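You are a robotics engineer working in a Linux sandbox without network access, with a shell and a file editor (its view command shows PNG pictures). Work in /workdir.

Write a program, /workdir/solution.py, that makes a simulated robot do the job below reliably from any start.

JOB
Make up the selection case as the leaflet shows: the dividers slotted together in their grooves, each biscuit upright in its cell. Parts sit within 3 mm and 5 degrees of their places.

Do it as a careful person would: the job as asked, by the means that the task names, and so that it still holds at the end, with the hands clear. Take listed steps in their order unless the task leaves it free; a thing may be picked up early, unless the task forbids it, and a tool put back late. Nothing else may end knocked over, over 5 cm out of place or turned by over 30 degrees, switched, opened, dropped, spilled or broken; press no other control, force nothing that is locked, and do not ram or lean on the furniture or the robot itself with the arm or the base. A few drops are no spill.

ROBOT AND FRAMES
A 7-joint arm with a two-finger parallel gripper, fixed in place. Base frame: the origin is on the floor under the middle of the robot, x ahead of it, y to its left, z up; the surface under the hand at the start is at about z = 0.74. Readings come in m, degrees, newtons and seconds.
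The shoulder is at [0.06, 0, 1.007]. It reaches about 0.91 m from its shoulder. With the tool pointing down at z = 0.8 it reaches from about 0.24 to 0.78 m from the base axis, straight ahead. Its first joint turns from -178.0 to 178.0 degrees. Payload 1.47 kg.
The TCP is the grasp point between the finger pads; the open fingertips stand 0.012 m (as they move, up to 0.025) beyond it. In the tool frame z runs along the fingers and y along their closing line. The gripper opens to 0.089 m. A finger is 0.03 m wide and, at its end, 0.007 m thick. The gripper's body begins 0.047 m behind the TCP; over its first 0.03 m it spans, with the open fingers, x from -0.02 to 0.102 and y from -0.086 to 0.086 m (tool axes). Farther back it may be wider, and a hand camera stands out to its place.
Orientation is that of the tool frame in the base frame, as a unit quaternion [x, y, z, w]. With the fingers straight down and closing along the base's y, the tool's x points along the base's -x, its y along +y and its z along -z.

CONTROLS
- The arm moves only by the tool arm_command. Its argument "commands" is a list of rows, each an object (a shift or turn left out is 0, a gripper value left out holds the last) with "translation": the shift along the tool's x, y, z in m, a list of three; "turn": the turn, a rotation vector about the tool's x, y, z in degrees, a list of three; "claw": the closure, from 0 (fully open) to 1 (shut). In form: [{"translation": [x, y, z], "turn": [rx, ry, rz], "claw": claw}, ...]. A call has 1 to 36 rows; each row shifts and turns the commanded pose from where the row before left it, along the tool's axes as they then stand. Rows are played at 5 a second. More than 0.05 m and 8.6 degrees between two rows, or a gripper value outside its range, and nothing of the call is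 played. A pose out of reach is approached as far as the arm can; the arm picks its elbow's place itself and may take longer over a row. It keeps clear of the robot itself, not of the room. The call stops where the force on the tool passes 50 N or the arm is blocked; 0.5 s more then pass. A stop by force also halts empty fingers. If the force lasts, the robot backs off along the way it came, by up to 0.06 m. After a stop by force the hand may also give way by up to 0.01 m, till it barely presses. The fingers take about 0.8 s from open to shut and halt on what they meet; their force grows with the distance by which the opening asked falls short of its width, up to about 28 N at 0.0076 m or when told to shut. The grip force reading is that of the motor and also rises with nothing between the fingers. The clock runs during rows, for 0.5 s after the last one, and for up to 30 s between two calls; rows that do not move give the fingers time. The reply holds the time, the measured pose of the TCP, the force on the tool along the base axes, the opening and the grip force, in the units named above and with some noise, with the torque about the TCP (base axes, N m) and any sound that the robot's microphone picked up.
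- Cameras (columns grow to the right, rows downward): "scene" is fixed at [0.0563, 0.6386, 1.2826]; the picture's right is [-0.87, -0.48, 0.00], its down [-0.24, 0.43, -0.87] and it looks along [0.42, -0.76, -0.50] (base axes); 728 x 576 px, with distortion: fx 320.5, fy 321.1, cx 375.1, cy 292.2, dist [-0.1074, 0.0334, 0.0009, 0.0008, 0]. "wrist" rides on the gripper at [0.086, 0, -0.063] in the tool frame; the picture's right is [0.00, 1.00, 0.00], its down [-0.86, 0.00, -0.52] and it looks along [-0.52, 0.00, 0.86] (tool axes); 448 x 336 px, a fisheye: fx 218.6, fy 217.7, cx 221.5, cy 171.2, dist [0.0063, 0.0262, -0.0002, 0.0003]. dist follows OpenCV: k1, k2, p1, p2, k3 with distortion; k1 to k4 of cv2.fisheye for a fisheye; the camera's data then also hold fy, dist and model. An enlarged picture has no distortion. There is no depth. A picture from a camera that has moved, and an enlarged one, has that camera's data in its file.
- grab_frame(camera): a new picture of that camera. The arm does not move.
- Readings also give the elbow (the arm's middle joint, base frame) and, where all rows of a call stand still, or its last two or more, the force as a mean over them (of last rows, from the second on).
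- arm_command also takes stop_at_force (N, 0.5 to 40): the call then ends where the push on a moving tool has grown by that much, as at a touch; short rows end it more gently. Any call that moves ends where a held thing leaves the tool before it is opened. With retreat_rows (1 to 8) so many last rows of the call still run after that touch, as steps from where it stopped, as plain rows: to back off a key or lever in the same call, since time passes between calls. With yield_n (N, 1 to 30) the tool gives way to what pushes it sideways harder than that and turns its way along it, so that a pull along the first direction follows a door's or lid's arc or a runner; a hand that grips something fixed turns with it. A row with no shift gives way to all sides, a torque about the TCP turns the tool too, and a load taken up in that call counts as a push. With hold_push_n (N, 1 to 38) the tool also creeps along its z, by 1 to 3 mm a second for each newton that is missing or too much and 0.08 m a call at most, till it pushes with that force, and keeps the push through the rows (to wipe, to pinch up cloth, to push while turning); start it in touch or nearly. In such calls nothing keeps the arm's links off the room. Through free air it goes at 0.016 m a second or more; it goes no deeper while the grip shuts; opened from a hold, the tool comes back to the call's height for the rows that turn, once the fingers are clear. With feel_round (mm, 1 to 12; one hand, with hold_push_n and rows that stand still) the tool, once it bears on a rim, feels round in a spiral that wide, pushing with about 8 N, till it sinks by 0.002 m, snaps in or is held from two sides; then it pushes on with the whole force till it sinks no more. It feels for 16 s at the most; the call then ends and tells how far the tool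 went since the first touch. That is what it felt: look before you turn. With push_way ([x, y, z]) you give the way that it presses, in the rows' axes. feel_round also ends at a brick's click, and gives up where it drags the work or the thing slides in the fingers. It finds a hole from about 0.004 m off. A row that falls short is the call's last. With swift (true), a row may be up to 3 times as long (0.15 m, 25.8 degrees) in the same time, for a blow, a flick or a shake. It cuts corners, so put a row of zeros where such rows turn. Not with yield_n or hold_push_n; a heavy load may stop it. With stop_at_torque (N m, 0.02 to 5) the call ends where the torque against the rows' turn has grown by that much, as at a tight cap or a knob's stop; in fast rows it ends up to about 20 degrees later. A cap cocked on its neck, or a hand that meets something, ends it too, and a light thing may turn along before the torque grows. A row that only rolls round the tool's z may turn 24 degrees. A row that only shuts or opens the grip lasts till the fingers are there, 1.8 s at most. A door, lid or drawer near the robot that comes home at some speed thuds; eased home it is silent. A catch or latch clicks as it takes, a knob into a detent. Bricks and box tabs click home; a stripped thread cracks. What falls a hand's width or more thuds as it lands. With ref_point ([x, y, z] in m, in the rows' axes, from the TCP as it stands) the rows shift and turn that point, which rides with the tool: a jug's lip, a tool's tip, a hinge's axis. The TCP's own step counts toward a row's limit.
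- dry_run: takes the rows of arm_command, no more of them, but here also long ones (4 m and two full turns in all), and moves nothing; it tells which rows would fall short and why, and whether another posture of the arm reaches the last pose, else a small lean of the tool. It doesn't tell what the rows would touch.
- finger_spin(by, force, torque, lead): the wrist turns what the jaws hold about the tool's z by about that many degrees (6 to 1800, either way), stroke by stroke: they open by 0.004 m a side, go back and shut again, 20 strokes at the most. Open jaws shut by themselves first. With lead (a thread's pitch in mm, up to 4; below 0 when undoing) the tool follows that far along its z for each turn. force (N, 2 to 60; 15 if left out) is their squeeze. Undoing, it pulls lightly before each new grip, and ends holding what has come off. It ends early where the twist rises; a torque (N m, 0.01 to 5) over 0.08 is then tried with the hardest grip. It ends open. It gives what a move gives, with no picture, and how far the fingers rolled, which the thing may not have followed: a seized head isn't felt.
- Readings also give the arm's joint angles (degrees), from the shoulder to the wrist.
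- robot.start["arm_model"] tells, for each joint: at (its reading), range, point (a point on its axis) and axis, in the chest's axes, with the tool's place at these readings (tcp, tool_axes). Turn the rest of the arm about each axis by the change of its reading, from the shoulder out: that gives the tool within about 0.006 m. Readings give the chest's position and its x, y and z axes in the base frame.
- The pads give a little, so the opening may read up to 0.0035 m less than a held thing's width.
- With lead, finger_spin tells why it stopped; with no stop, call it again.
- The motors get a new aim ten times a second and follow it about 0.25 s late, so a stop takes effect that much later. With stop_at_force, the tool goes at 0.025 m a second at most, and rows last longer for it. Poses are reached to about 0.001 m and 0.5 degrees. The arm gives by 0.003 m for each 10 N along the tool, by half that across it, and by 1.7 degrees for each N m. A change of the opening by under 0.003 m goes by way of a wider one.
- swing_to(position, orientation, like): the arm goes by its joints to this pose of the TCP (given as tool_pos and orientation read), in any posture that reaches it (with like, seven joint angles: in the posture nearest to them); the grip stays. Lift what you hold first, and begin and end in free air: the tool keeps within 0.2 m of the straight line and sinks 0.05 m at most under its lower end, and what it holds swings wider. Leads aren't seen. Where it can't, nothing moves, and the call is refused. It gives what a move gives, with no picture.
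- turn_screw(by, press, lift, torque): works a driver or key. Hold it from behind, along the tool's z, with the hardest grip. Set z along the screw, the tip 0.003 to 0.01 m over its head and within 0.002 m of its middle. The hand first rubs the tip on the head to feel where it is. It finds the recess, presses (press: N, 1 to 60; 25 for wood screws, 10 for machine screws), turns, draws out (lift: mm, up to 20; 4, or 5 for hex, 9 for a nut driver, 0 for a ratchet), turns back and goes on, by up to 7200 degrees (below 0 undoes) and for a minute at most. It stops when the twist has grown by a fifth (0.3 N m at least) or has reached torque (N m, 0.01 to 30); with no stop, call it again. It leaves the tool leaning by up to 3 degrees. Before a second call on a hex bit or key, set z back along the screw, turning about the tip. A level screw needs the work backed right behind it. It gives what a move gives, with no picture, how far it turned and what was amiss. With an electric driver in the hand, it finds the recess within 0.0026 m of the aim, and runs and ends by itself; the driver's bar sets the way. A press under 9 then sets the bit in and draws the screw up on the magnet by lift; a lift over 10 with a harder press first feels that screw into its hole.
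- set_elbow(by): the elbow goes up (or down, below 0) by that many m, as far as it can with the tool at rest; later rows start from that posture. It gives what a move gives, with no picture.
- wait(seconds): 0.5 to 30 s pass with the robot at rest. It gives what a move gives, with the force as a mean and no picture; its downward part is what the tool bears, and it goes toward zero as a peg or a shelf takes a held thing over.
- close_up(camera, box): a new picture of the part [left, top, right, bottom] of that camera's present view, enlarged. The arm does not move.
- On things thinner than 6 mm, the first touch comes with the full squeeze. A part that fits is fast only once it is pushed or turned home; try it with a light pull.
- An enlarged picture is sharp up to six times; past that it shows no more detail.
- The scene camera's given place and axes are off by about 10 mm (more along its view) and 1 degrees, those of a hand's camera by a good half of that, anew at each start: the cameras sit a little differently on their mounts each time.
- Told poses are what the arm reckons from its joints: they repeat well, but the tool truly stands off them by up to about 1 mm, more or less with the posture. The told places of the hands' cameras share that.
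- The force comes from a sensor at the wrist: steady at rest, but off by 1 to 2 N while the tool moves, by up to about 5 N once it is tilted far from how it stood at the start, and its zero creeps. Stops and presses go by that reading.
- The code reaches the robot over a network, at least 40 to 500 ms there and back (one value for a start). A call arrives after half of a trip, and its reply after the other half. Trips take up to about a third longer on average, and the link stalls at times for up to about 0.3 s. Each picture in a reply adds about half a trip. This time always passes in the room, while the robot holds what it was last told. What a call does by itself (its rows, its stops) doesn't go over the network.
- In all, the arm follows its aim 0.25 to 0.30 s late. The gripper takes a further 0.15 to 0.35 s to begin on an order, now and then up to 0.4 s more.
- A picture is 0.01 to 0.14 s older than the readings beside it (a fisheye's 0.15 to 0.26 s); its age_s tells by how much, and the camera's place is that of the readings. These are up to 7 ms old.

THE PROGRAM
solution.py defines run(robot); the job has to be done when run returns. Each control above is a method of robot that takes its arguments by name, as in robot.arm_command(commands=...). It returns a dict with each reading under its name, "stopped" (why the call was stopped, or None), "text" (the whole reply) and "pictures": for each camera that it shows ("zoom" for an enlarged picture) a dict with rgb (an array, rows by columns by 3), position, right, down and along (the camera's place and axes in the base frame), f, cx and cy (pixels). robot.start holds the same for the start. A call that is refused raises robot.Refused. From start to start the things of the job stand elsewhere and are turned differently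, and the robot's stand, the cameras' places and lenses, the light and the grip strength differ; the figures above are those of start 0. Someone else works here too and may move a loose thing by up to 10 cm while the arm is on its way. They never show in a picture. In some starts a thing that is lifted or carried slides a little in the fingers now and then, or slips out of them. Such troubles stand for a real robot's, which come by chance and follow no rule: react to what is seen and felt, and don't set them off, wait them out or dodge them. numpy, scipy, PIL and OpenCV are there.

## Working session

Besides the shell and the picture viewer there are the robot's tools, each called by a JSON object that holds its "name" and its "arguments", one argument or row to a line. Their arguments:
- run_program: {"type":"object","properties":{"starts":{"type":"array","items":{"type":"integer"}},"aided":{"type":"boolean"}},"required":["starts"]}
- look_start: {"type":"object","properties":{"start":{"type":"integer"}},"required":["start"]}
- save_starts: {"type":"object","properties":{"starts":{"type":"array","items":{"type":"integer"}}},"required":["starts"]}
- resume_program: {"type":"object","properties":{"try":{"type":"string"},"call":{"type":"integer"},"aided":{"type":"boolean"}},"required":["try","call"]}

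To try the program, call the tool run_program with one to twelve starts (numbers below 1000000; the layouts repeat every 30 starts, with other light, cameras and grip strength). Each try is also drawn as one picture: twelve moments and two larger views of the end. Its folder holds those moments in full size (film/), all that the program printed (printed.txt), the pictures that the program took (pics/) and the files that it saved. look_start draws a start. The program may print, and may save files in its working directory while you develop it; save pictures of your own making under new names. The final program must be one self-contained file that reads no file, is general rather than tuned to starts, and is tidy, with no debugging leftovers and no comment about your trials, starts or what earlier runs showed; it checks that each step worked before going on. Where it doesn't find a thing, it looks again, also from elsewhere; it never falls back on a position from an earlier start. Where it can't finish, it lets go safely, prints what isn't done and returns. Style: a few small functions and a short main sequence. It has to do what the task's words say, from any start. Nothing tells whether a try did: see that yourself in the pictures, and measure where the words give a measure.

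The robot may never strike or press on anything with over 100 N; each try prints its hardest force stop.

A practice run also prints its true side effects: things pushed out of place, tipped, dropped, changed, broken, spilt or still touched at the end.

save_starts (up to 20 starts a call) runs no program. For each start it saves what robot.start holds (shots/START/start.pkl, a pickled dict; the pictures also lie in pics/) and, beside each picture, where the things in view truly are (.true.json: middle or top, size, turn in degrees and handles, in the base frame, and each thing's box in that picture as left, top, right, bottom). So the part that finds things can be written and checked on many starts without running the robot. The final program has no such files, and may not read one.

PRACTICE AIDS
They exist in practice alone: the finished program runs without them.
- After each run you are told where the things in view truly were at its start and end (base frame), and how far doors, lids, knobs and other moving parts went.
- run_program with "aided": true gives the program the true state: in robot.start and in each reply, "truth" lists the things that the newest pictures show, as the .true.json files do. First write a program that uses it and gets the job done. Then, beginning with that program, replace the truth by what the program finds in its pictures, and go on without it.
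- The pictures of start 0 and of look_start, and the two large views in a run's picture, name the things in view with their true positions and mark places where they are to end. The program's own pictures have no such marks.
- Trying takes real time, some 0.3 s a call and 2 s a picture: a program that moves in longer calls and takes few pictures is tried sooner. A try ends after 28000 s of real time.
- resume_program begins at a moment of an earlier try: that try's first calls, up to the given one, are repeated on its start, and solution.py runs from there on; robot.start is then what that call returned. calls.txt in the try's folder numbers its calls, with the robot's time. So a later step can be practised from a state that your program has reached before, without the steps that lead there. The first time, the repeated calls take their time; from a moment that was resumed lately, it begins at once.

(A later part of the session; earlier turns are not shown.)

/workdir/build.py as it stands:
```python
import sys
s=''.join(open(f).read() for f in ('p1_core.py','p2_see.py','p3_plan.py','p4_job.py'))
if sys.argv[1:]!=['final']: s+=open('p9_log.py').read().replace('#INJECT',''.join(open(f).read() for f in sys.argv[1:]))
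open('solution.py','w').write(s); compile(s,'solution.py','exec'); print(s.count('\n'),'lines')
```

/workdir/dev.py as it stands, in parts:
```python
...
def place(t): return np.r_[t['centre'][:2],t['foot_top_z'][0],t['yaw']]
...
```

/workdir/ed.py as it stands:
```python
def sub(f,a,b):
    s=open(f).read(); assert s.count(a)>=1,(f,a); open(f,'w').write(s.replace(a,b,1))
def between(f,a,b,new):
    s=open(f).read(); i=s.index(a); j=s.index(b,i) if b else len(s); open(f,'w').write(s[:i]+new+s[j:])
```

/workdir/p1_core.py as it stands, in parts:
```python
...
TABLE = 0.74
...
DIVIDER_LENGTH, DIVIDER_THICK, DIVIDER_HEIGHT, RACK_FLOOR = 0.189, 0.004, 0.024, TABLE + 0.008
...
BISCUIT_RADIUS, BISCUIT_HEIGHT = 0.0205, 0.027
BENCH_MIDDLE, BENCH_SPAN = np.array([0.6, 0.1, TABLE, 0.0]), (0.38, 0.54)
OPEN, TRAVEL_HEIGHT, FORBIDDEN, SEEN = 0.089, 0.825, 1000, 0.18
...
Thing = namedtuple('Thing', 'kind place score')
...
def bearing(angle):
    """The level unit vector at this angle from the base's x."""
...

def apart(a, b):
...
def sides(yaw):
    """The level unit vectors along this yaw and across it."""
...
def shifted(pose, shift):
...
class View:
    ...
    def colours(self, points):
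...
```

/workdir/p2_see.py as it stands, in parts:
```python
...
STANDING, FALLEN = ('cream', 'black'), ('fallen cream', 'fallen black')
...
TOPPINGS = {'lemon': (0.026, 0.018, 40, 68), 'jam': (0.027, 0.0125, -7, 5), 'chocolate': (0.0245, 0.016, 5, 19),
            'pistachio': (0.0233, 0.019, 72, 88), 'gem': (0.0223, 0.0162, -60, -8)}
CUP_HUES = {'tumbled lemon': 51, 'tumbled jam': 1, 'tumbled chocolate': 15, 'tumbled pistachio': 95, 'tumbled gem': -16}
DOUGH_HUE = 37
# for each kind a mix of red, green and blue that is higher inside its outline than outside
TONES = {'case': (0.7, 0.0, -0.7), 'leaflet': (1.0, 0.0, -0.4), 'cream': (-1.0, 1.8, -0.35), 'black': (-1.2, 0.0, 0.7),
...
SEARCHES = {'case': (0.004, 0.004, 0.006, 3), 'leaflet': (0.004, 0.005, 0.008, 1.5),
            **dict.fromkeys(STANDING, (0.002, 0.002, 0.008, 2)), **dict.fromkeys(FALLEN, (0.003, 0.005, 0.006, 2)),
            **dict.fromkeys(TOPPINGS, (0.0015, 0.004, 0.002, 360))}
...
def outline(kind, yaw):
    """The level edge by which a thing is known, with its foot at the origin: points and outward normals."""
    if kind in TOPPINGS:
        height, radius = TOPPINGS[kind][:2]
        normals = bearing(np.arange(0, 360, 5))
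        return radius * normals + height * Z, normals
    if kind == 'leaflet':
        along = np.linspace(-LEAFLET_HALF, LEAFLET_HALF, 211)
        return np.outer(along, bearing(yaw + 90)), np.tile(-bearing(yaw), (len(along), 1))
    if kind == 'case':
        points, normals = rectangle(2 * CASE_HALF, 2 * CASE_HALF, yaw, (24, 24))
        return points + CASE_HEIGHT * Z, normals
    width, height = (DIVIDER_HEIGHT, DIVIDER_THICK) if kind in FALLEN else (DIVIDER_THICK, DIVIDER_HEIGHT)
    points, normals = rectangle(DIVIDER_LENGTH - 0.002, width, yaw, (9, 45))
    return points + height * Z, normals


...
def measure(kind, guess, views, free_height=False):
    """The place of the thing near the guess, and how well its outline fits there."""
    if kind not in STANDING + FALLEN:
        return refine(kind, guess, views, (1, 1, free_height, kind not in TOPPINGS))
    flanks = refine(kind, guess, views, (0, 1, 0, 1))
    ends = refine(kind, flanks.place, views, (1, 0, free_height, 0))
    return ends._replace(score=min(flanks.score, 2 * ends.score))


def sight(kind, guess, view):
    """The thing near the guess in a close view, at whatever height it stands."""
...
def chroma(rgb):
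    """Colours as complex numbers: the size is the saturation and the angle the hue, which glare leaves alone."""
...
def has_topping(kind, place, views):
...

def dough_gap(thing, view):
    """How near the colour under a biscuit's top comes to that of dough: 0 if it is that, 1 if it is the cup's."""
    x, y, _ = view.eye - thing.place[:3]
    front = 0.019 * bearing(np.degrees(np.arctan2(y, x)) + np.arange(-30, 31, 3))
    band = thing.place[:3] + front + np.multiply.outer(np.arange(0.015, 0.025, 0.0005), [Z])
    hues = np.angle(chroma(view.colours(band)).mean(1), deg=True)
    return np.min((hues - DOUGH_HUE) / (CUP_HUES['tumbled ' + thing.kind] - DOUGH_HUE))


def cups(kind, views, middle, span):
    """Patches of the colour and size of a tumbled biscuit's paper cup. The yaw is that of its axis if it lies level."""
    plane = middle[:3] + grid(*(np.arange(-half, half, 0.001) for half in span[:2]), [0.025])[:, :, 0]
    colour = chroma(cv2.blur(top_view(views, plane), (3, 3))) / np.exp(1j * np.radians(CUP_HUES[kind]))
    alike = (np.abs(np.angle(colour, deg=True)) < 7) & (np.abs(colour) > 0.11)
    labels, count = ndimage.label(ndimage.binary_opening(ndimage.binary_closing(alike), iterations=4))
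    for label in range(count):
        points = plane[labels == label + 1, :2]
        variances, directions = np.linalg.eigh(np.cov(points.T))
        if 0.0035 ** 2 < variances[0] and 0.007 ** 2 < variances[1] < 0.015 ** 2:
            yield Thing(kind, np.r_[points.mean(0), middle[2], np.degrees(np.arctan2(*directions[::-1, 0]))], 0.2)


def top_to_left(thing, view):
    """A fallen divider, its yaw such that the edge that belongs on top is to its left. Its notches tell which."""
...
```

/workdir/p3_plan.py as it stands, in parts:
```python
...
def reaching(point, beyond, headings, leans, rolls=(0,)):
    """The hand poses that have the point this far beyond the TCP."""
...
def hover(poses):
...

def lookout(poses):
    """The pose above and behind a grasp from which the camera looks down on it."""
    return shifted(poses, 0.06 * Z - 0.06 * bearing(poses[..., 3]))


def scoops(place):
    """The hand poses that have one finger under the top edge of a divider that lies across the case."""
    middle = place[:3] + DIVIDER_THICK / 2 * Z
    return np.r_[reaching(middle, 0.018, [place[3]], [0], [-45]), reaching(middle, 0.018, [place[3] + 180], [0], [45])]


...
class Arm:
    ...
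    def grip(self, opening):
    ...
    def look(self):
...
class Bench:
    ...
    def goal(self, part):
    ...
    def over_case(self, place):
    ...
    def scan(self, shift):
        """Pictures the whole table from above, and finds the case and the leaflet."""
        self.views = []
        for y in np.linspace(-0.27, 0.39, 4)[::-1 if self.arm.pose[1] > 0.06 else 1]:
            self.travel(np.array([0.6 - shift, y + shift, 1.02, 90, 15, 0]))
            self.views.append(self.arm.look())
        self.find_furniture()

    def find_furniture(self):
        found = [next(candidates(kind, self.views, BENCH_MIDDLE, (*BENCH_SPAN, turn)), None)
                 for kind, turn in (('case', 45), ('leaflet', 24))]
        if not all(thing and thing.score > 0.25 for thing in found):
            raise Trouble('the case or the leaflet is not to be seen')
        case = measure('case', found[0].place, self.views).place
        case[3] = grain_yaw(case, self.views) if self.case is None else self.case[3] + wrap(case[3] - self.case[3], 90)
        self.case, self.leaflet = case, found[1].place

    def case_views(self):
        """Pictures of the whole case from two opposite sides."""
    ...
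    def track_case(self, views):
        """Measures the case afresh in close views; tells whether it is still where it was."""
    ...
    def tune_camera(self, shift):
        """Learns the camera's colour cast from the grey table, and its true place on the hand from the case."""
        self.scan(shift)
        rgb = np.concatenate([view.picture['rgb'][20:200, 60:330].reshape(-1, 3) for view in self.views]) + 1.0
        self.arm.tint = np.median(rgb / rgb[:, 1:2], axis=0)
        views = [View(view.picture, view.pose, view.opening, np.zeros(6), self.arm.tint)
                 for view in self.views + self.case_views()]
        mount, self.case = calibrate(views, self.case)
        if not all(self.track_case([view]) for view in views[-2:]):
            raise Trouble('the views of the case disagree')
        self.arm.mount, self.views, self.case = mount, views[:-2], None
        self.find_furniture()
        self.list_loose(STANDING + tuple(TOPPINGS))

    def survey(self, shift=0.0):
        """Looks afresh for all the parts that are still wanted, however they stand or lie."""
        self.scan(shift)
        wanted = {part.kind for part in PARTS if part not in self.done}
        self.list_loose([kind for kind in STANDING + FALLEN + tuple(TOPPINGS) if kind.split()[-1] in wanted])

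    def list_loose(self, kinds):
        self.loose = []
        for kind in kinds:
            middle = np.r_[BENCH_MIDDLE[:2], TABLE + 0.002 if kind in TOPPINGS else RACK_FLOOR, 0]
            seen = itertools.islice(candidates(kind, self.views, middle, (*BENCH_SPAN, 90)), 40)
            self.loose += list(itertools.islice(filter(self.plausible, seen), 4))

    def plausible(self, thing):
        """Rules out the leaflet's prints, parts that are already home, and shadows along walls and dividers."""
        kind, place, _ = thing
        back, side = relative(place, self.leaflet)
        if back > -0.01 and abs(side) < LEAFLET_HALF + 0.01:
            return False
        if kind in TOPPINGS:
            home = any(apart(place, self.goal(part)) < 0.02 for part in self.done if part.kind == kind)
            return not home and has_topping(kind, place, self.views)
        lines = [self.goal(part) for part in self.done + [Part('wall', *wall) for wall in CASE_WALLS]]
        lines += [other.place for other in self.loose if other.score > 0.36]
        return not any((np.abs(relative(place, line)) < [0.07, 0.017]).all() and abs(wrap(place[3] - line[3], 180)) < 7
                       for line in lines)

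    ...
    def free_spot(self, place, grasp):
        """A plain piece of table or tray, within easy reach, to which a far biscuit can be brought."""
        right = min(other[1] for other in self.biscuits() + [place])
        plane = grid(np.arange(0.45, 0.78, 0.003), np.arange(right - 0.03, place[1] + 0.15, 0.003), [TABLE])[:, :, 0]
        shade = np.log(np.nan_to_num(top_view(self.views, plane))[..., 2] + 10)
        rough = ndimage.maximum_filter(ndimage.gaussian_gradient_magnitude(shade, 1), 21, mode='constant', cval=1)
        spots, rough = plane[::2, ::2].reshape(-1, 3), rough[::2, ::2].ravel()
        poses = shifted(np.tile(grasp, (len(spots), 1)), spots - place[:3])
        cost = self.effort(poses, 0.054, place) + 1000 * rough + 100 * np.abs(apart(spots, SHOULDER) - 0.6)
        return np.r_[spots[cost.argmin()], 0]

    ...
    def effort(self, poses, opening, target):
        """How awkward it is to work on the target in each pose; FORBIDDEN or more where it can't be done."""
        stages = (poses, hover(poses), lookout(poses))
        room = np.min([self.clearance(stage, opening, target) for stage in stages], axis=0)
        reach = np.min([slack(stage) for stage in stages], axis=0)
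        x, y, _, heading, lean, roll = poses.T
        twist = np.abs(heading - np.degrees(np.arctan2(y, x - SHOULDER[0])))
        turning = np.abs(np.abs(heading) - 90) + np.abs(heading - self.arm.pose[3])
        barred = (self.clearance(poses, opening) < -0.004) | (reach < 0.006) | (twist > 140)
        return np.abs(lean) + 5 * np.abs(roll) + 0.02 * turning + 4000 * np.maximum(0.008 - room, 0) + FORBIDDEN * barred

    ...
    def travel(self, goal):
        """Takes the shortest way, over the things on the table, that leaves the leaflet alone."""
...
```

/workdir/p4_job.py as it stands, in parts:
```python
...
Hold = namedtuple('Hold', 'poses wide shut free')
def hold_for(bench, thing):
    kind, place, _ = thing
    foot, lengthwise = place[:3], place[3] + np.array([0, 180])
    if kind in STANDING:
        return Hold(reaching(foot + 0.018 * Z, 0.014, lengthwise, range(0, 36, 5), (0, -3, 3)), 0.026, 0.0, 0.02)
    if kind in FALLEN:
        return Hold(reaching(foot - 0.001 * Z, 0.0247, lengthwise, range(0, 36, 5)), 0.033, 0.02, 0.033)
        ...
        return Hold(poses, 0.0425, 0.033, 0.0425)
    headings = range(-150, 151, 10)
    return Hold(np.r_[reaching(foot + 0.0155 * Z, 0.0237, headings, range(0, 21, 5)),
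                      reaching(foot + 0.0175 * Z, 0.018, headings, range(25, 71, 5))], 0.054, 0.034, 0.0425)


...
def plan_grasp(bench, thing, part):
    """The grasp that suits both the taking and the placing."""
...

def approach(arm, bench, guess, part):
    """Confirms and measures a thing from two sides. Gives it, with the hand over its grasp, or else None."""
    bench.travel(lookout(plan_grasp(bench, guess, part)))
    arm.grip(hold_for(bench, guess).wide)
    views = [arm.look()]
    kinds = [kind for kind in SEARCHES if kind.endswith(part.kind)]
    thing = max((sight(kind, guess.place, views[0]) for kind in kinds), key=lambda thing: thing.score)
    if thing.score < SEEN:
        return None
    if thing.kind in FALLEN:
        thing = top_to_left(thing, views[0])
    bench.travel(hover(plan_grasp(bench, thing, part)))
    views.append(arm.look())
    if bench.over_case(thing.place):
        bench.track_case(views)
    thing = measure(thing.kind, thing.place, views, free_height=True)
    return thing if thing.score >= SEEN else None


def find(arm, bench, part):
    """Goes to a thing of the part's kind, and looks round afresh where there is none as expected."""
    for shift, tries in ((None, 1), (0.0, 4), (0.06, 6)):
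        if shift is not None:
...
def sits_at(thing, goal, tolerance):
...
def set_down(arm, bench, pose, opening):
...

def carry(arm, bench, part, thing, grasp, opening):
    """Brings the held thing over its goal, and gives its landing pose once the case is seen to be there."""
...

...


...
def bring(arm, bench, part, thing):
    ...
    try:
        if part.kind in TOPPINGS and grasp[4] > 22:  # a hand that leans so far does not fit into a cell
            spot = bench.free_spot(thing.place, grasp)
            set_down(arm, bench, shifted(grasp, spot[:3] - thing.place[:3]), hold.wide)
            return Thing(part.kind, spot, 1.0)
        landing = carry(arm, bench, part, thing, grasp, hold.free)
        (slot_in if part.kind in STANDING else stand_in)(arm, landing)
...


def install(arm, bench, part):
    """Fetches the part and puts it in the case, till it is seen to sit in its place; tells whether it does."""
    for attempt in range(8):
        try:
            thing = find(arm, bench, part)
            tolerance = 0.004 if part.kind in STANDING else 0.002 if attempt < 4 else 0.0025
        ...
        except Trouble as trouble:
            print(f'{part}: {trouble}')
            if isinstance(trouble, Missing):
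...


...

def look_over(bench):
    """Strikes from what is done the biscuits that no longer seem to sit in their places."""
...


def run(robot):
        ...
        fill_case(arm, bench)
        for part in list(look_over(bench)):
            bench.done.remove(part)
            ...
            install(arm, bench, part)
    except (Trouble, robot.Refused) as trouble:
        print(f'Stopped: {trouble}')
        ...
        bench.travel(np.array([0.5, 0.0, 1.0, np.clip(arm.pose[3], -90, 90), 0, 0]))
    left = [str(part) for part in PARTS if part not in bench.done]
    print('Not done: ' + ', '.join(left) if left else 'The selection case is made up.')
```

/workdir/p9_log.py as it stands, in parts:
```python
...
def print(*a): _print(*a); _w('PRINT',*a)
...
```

```bash
cd /workdir && cp p2_see.py old/p2_c3.py && cp p3_plan.py old/p3_c3.py && cp p4_job.py old/p4_c3.py && python3 - <<'E'
from ed import *
f='p2_see.py'
sub(f,"""CUP_HUES = {'tumbled lemon': 51, 'tumbled jam': 1, 'tumbled chocolate': 15, 'tumbled pistachio': 95, 'tumbled gem': -16}
DOUGH_HUE = 37
""","""# a biscuit that lies on its side or upside down is known by the hue of its paper cup
TUMBLED = {'tumbled lemon': 51, 'tumbled jam': 1, 'tumbled chocolate': 15, 'tumbled pistachio': 95, 'tumbled gem': -16}
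""")
between(f,'def dough_gap','def cups','''def shows_dough(place, view):
    """Whether there is a tan band under a yellow top. Upside down, a lemon round shows only its yellow cup."""
    x, y, _ = view.eye - place[:3]
    front = 0.019 * bearing(np.degrees(np.arctan2(y, x)) + np.arange(-30, 31, 3))
    band = place[:3] + front + np.multiply.outer(np.arange(0.015, 0.025, 0.0005), [Z])
    return np.angle(chroma(view.colours(band)).mean(1), deg=True).min() < 45


''')
sub(f,'CUP_HUES[kind]','TUMBLED[kind]')
f='p3_plan.py'
between(f,'def lookout','def scoops','''def lookout(poses, opening):
    """The pose over a grasp that shows both ends of a divider or, with the fingers wide, a biscuit from above."""
    return shifted(poses, 0.085 * Z if opening < BISCUIT_RADIUS * 2 else 0.06 * (Z - bearing(poses[..., 3])))


''')
sub(f,'lookout(poses))','lookout(poses, opening))')
sub(f,"""        views = []
        for heading in sorted""","""        views = []
        for heading in sorted""")
sub(f,"self.list_loose([kind for kind in STANDING + FALLEN + tuple(TOPPINGS) if kind.split()[-1] in wanted])",
 "self.list_loose([kind for kind in (*STANDING, *FALLEN, *TOPPINGS, *TUMBLED) if kind.split()[-1] in wanted])")
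sub(f,"self.list_loose(STANDING + tuple(TOPPINGS))","self.list_loose([*STANDING, *TOPPINGS])")
between(f,"            middle = np.r_[BENCH_MIDDLE[:2], TABLE + 0.002","    def plausible","""            middle = np.r_[BENCH_MIDDLE[:2], RACK_FLOOR if kind in STANDING + FALLEN else TABLE + 0.002, 0]
            seen = (cups if kind in TUMBLED else candidates)(kind, self.views, middle, (*BENCH_SPAN, 90))
            self.loose += list(itertools.islice(filter(self.plausible, itertools.islice(seen, 40)), 4))

""")
sub(f,"""        if kind in TOPPINGS:
            home = any(apart(place, self.goal(part)) < 0.02 for part in self.done if part.kind == kind)
            return not home and has_topping(kind, place, self.views)
""","""        if kind not in STANDING + FALLEN:
            home = any(apart(place, self.goal(part)) < 0.02 for part in self.done if part.kind in TOPPINGS)
            return not home and (kind in TUMBLED or has_topping(kind, place, self.views))
""")
sub(f,'to which a far biscuit can be brought','to which a far or tumbled biscuit can be brought')
f='p4_job.py'
sub(f,"""    headings = range(-150, 151, 10)
""","""    if kind in TUMBLED:
        return Hold(reaching(foot + 0.015 * Z, 0.016, lengthwise, (-15, 20, 40, 60)), 0.064, 0.033, 0.054)
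    headings = range(-150, 151, 10)
""")
between(f,'def approach','def find','''def approach(arm, bench, guess, part):
    """Confirms and measures a thing from two sides. Gives it, with the hand near its grasp, or else None."""
    opening = hold_for(bench, guess).wide
    bench.travel(lookout(plan_grasp(bench, guess, part), opening))
    arm.grip(opening)
    views = [arm.look()]
    cup = next(cups(guess.kind, views, guess.place, (0.05, 0.05)), None) if guess.kind in TUMBLED else None
    kinds = [kind for kind in SEARCHES if kind.endswith(part.kind)]
    thing = max((sight(kind, guess.place, views[0]) for kind in kinds), key=lambda thing: thing.score)
    if thing.score < SEEN:
        return cup
    if thing.kind in FALLEN:
        thing = top_to_left(thing, views[0])
    bench.travel(hover(plan_grasp(bench, thing, part)))
    views.append(arm.look())
    if bench.over_case(thing.place):
        bench.track_case(views)
    thing = measure(thing.kind, thing.place, views, free_height=True)
    return thing if thing.score >= SEEN and (thing.kind != 'lemon' or shows_dough(thing.place, views[1])) else cup


''')
sub(f,"""        if part.kind in TOPPINGS and grasp[4] > 22:  # a hand that leans so far does not fit into a cell
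            spot = bench.free_spot(thing.place, grasp)
            set_down(arm, bench, shifted(grasp, spot[:3] - thing.place[:3]), hold.wide)
            return Thing(part.kind, spot, 1.0)
""","""        if thing.kind in TUMBLED or thing.kind in TOPPINGS and grasp[4] > 22:  # such a lean does not fit into a cell
            return put_aside(arm, bench, thing, grasp)
""")
sub(f,"def carry(",'''def put_aside(arm, bench, thing, grasp):
    """Sets a held biscuit down where it is easy to take; a tumbled one gets a quarter turn on the way."""
    if thing.kind in TUMBLED:
        grasp = reaching(thing.place[:3] + 0.012 * Z, 0.016, [0], [62])[0]
    spot = bench.free_spot(thing.place, grasp)
    set_down(arm, bench, shifted(grasp, spot[:3] - thing.place[:3]), 0.054)
    return Thing(thing.kind, spot, 1.0)


def carry(''')
sub(f,"print(f'{part}: {trouble}')","print(f'{title(part)}: {trouble}')")
sub(f,"left = [str(part)","left = [title(part)")
sub(f,"def install(",'''def title(part):
    return f'{part.kind} {"divider" if part.kind in STANDING else "biscuit"} for place {part.along, part.across}'


def install(''')
sub(f,"range(8):\n        try:\n            thing = find","range(12):\n        try:\n            thing = find")
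between(f,'def look_over','def run','''def look_over(arm, bench):
    """Checks the filled case, and sees again to each biscuit that no longer seems to sit in its place."""
    arm.grip(OPEN)
    views = bench.case_views()
    if not bench.track_case(views):
        bench.survey()
    for part in [part for part in bench.done if part.kind in TOPPINGS
                 and not sits_at(measure(part.kind, bench.goal(part), views), bench.goal(part), 0.0025)]:
        bench.done.remove(part)
        bench.loose.append(Thing(part.kind, bench.goal(part), 1.0))
        install(arm, bench, part)


''')
between(f,"        for part in list(look_over(bench)):","    except (Trouble, robot.Refused)","        look_over(arm, bench)\n")
E
python3 build.py; grep -n "INSTALL\|SITS\|measure\|sight" runs/012*start35*/trace.txt | head -40 | cut -c1-170
```

```text
990 lines
2:  12.3   measure 3 scan case [0.5957 0.2113 0.74   0.4   ] s0.20 err [-0.3  3.3  0. ] dyaw -89.6 tilt 0
4:  22.1   measure 5  case [ 0.5959  0.2076  0.74   90.2962] s0.34 err [-0.1 -0.4  0. ] dyaw 0.3 tilt 0
5:  22.1   measure 5  case [ 0.5959  0.2073  0.74   90.4962] s0.38 err [-0.1 -0.7  0. ] dyaw 0.5 tilt 0
6:  22.1   measure 5  case [0.5958 0.2073 0.74   0.45  ] s0.20 err [-0.2 -0.7  0. ] dyaw -89.6 tilt 0
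8:  22.1 INSTALL ('cream', 0, 0.5, 0)
9:  37.9   sight 6 cream [ 0.5086  0.4586  0.77   83.3   ] s0.30 err [ 0.6  1.6 22. ] dyaw 0.3 tilt 0
10:  37.9   sight 6 fallen cream [ 0.4976  0.4458  0.755  82.95  ] s0.04 err [-10.4 -11.2   7. ] dyaw -0.1 tilt 0
11:  39.7   measure 7 install cream [ 0.5083  0.4561  0.7683 83.3   ] s0.22 err [ 0.3 -0.9 20.3] dyaw 0.3 tilt 0
15:  60.2   measure 11 scan case [0.5957 0.2073 0.74   0.05  ] s0.21 err [-0.3 -0.7  0. ] dyaw -89.9 tilt 0
17:  73.1   sight 12 cream [ 0.508   0.4541  0.748  83.3   ] s0.22 err [-0.  -2.9  0. ] dyaw 0.3 tilt 0
18:  73.1   sight 12 fallen cream [ 0.4984  0.4569  0.77   83.3   ] s0.06 err [-9.6 -0.1 22. ] dyaw 0.3 tilt 0
19:  74.9   measure 13 install cream [ 0.5083  0.4568  0.7478 83.3   ] s0.39 err [ 0.3 -0.2 -0.2] dyaw 0.3 tilt 0
22:  86.7   measure 14 install case [ 0.5962  0.2077  0.74   90.4   ] s0.44 err [ 0.2 -0.3  0. ] dyaw 0.4 tilt 0
24:  98.5   sight 15 cream [ 0.5653  0.2065  0.746  90.5   ] s0.53 err [-0.7 -0.5  0. ] dyaw 0.5 tilt 0
25:  98.5   sight 15 fallen cream [ 0.5652  0.2075  0.746  90.4   ] s0.00 err [-0.8  0.5  0. ] dyaw 0.4 tilt 0
26: 100.6   measure 16 install case [ 0.596   0.2077  0.74   90.4   ] s0.40 err [-0.  -0.3  0. ] dyaw 0.4 tilt 0
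27: 100.6   measure 16 install cream [ 0.5653  0.2076  0.7469 90.4   ] s0.56 err [-0.7  0.6  0.9] dyaw 0.4 tilt 0
28: 100.6   SITS True cream [ 0.1 -0.3  0.9] s0.56
29: 100.6 INSTALL ('cream', 0, -0.5, 0)
30: 103.5   sight 17 cream [ 0.4691  0.4625  0.77   83.15  ] s0.16 err [ 0.1  0.5 22. ] dyaw 0.1 tilt 0
31: 103.5   sight 17 fallen cream [ 0.468  0.46   0.748 84.   ] s0.00 err [-1. -2.  0.] dyaw 1.0 tilt 0
33: 114.3   measure 21 scan case [0.5958 0.2073 0.74   0.5   ] s0.21 err [-0.2 -0.7  0. ] dyaw -89.5 tilt 0
35: 127.3   sight 22 cream [ 0.4689  0.4619  0.748  83.3   ] s0.16 err [-0.1 -0.1  0. ] dyaw 0.3 tilt 0
36: 127.3   sight 22 fallen cream [ 0.468  0.46   0.748 84.   ] s0.00 err [-1. -2.  0.] dyaw 1.0 tilt 0
37: 130.7   sight 23 cream [ 0.579  0.496  0.748 84.   ] s0.00 err [110.  34.   0.] dyaw 1.0 tilt 0
38: 130.7   sight 23 fallen cream [ 0.579   0.5078  0.77   82.8   ] s0.29 err [110.   45.8  22. ] dyaw -0.2 tilt 0
40: 132.7   measure 24 install fallen cream [ 0.5791  0.5085  0.7621 82.8   ] s0.17 err [110.1  46.5  14.1] dyaw -0.2 tilt 0
41: 136.0   sight 25 cream [  0.7097   0.2376   0.748  -89.85  ] s0.06 err [143.7  30.6   2. ] dyaw 0.1 tilt 0
42: 136.0   sight 25 fallen cream [  0.714   0.25    0.748 -86.   ] s0.00 err [148.  43.   2.] dyaw 4.0 tilt 0
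43: 138.2   sight 26 cream [ 0.588  0.205  0.748 90.   ] s0.00 err [22. -2.  2.] dyaw 0.0 tilt 0
44: 138.2   sight 26 fallen cream [ 0.5861  0.214   0.748  90.7   ] s0.08 err [20.1  7.   2. ] dyaw 0.7 tilt 0
46: 149.8   measure 30 scan case [0.5958 0.2071 0.74   0.55  ] s0.23 err [-0.2 -0.9  0. ] dyaw -89.4 tilt 0
48: 163.4   sight 31 cream [ 0.468   0.4504  0.748  83.4   ] s0.19 err [ -1.  -11.6   0. ] dyaw 0.4 tilt 0
49: 163.4   sight 31 fallen cream [ 0.468  0.46   0.748 84.   ] s0.00 err [-1. -2.  0.] dyaw 1.0 tilt 0
50: 165.2   measure 32 install cream [ 0.4688  0.4593  0.757  83.4   ] s0.17 err [-0.2 -2.7  9. ] dyaw 0.4 tilt 0
51: 170.3   sight 33 cream [0.615 0.088 0.748 0.   ] s0.00 err [  49. -119.    2.] dyaw -90.0 tilt 0
52: 170.3   sight 33 fallen cream [ 0.6162  0.081   0.748  -0.1   ] s0.07 err [  50.2 -126.     2. ] dyaw 89.9 tilt 0
53: 174.3   sight 34 cream [  0.7092   0.203    0.748  -89.35  ] s0.04 err [143.2  -4.    2. ] dyaw 0.7 tilt 0
54: 174.3   sight 34 fallen cream [  0.7183   0.2217   0.755  -89.3   ] s0.01 err [152.3  14.7   9. ] dyaw 0.7 tilt 0
55: 179.3   sight 35 cream [ 0.554  0.388  0.748 -4.   ] s0.00 err [ 85. -74.   0.] dyaw -87.0 tilt 0
```

```bash
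cd /workdir && python3 - <<'E'
from ed import *
f='p2_see.py'
sub(f,"""            yield Thing(kind, np.r_[points.mean(0), middle[2], np.degrees(np.arctan2(*directions[::-1, 0]))], 0.2)
""","""            yaw = np.degrees(np.arctan2(*directions[::-1, 0])) if variances[1] > 1.4 * variances[0] else 0
            yield Thing(kind, np.r_[points.mean(0), middle[2], yaw], 0.2)
""")
E
python3 build.py
```

```text
991 lines
```

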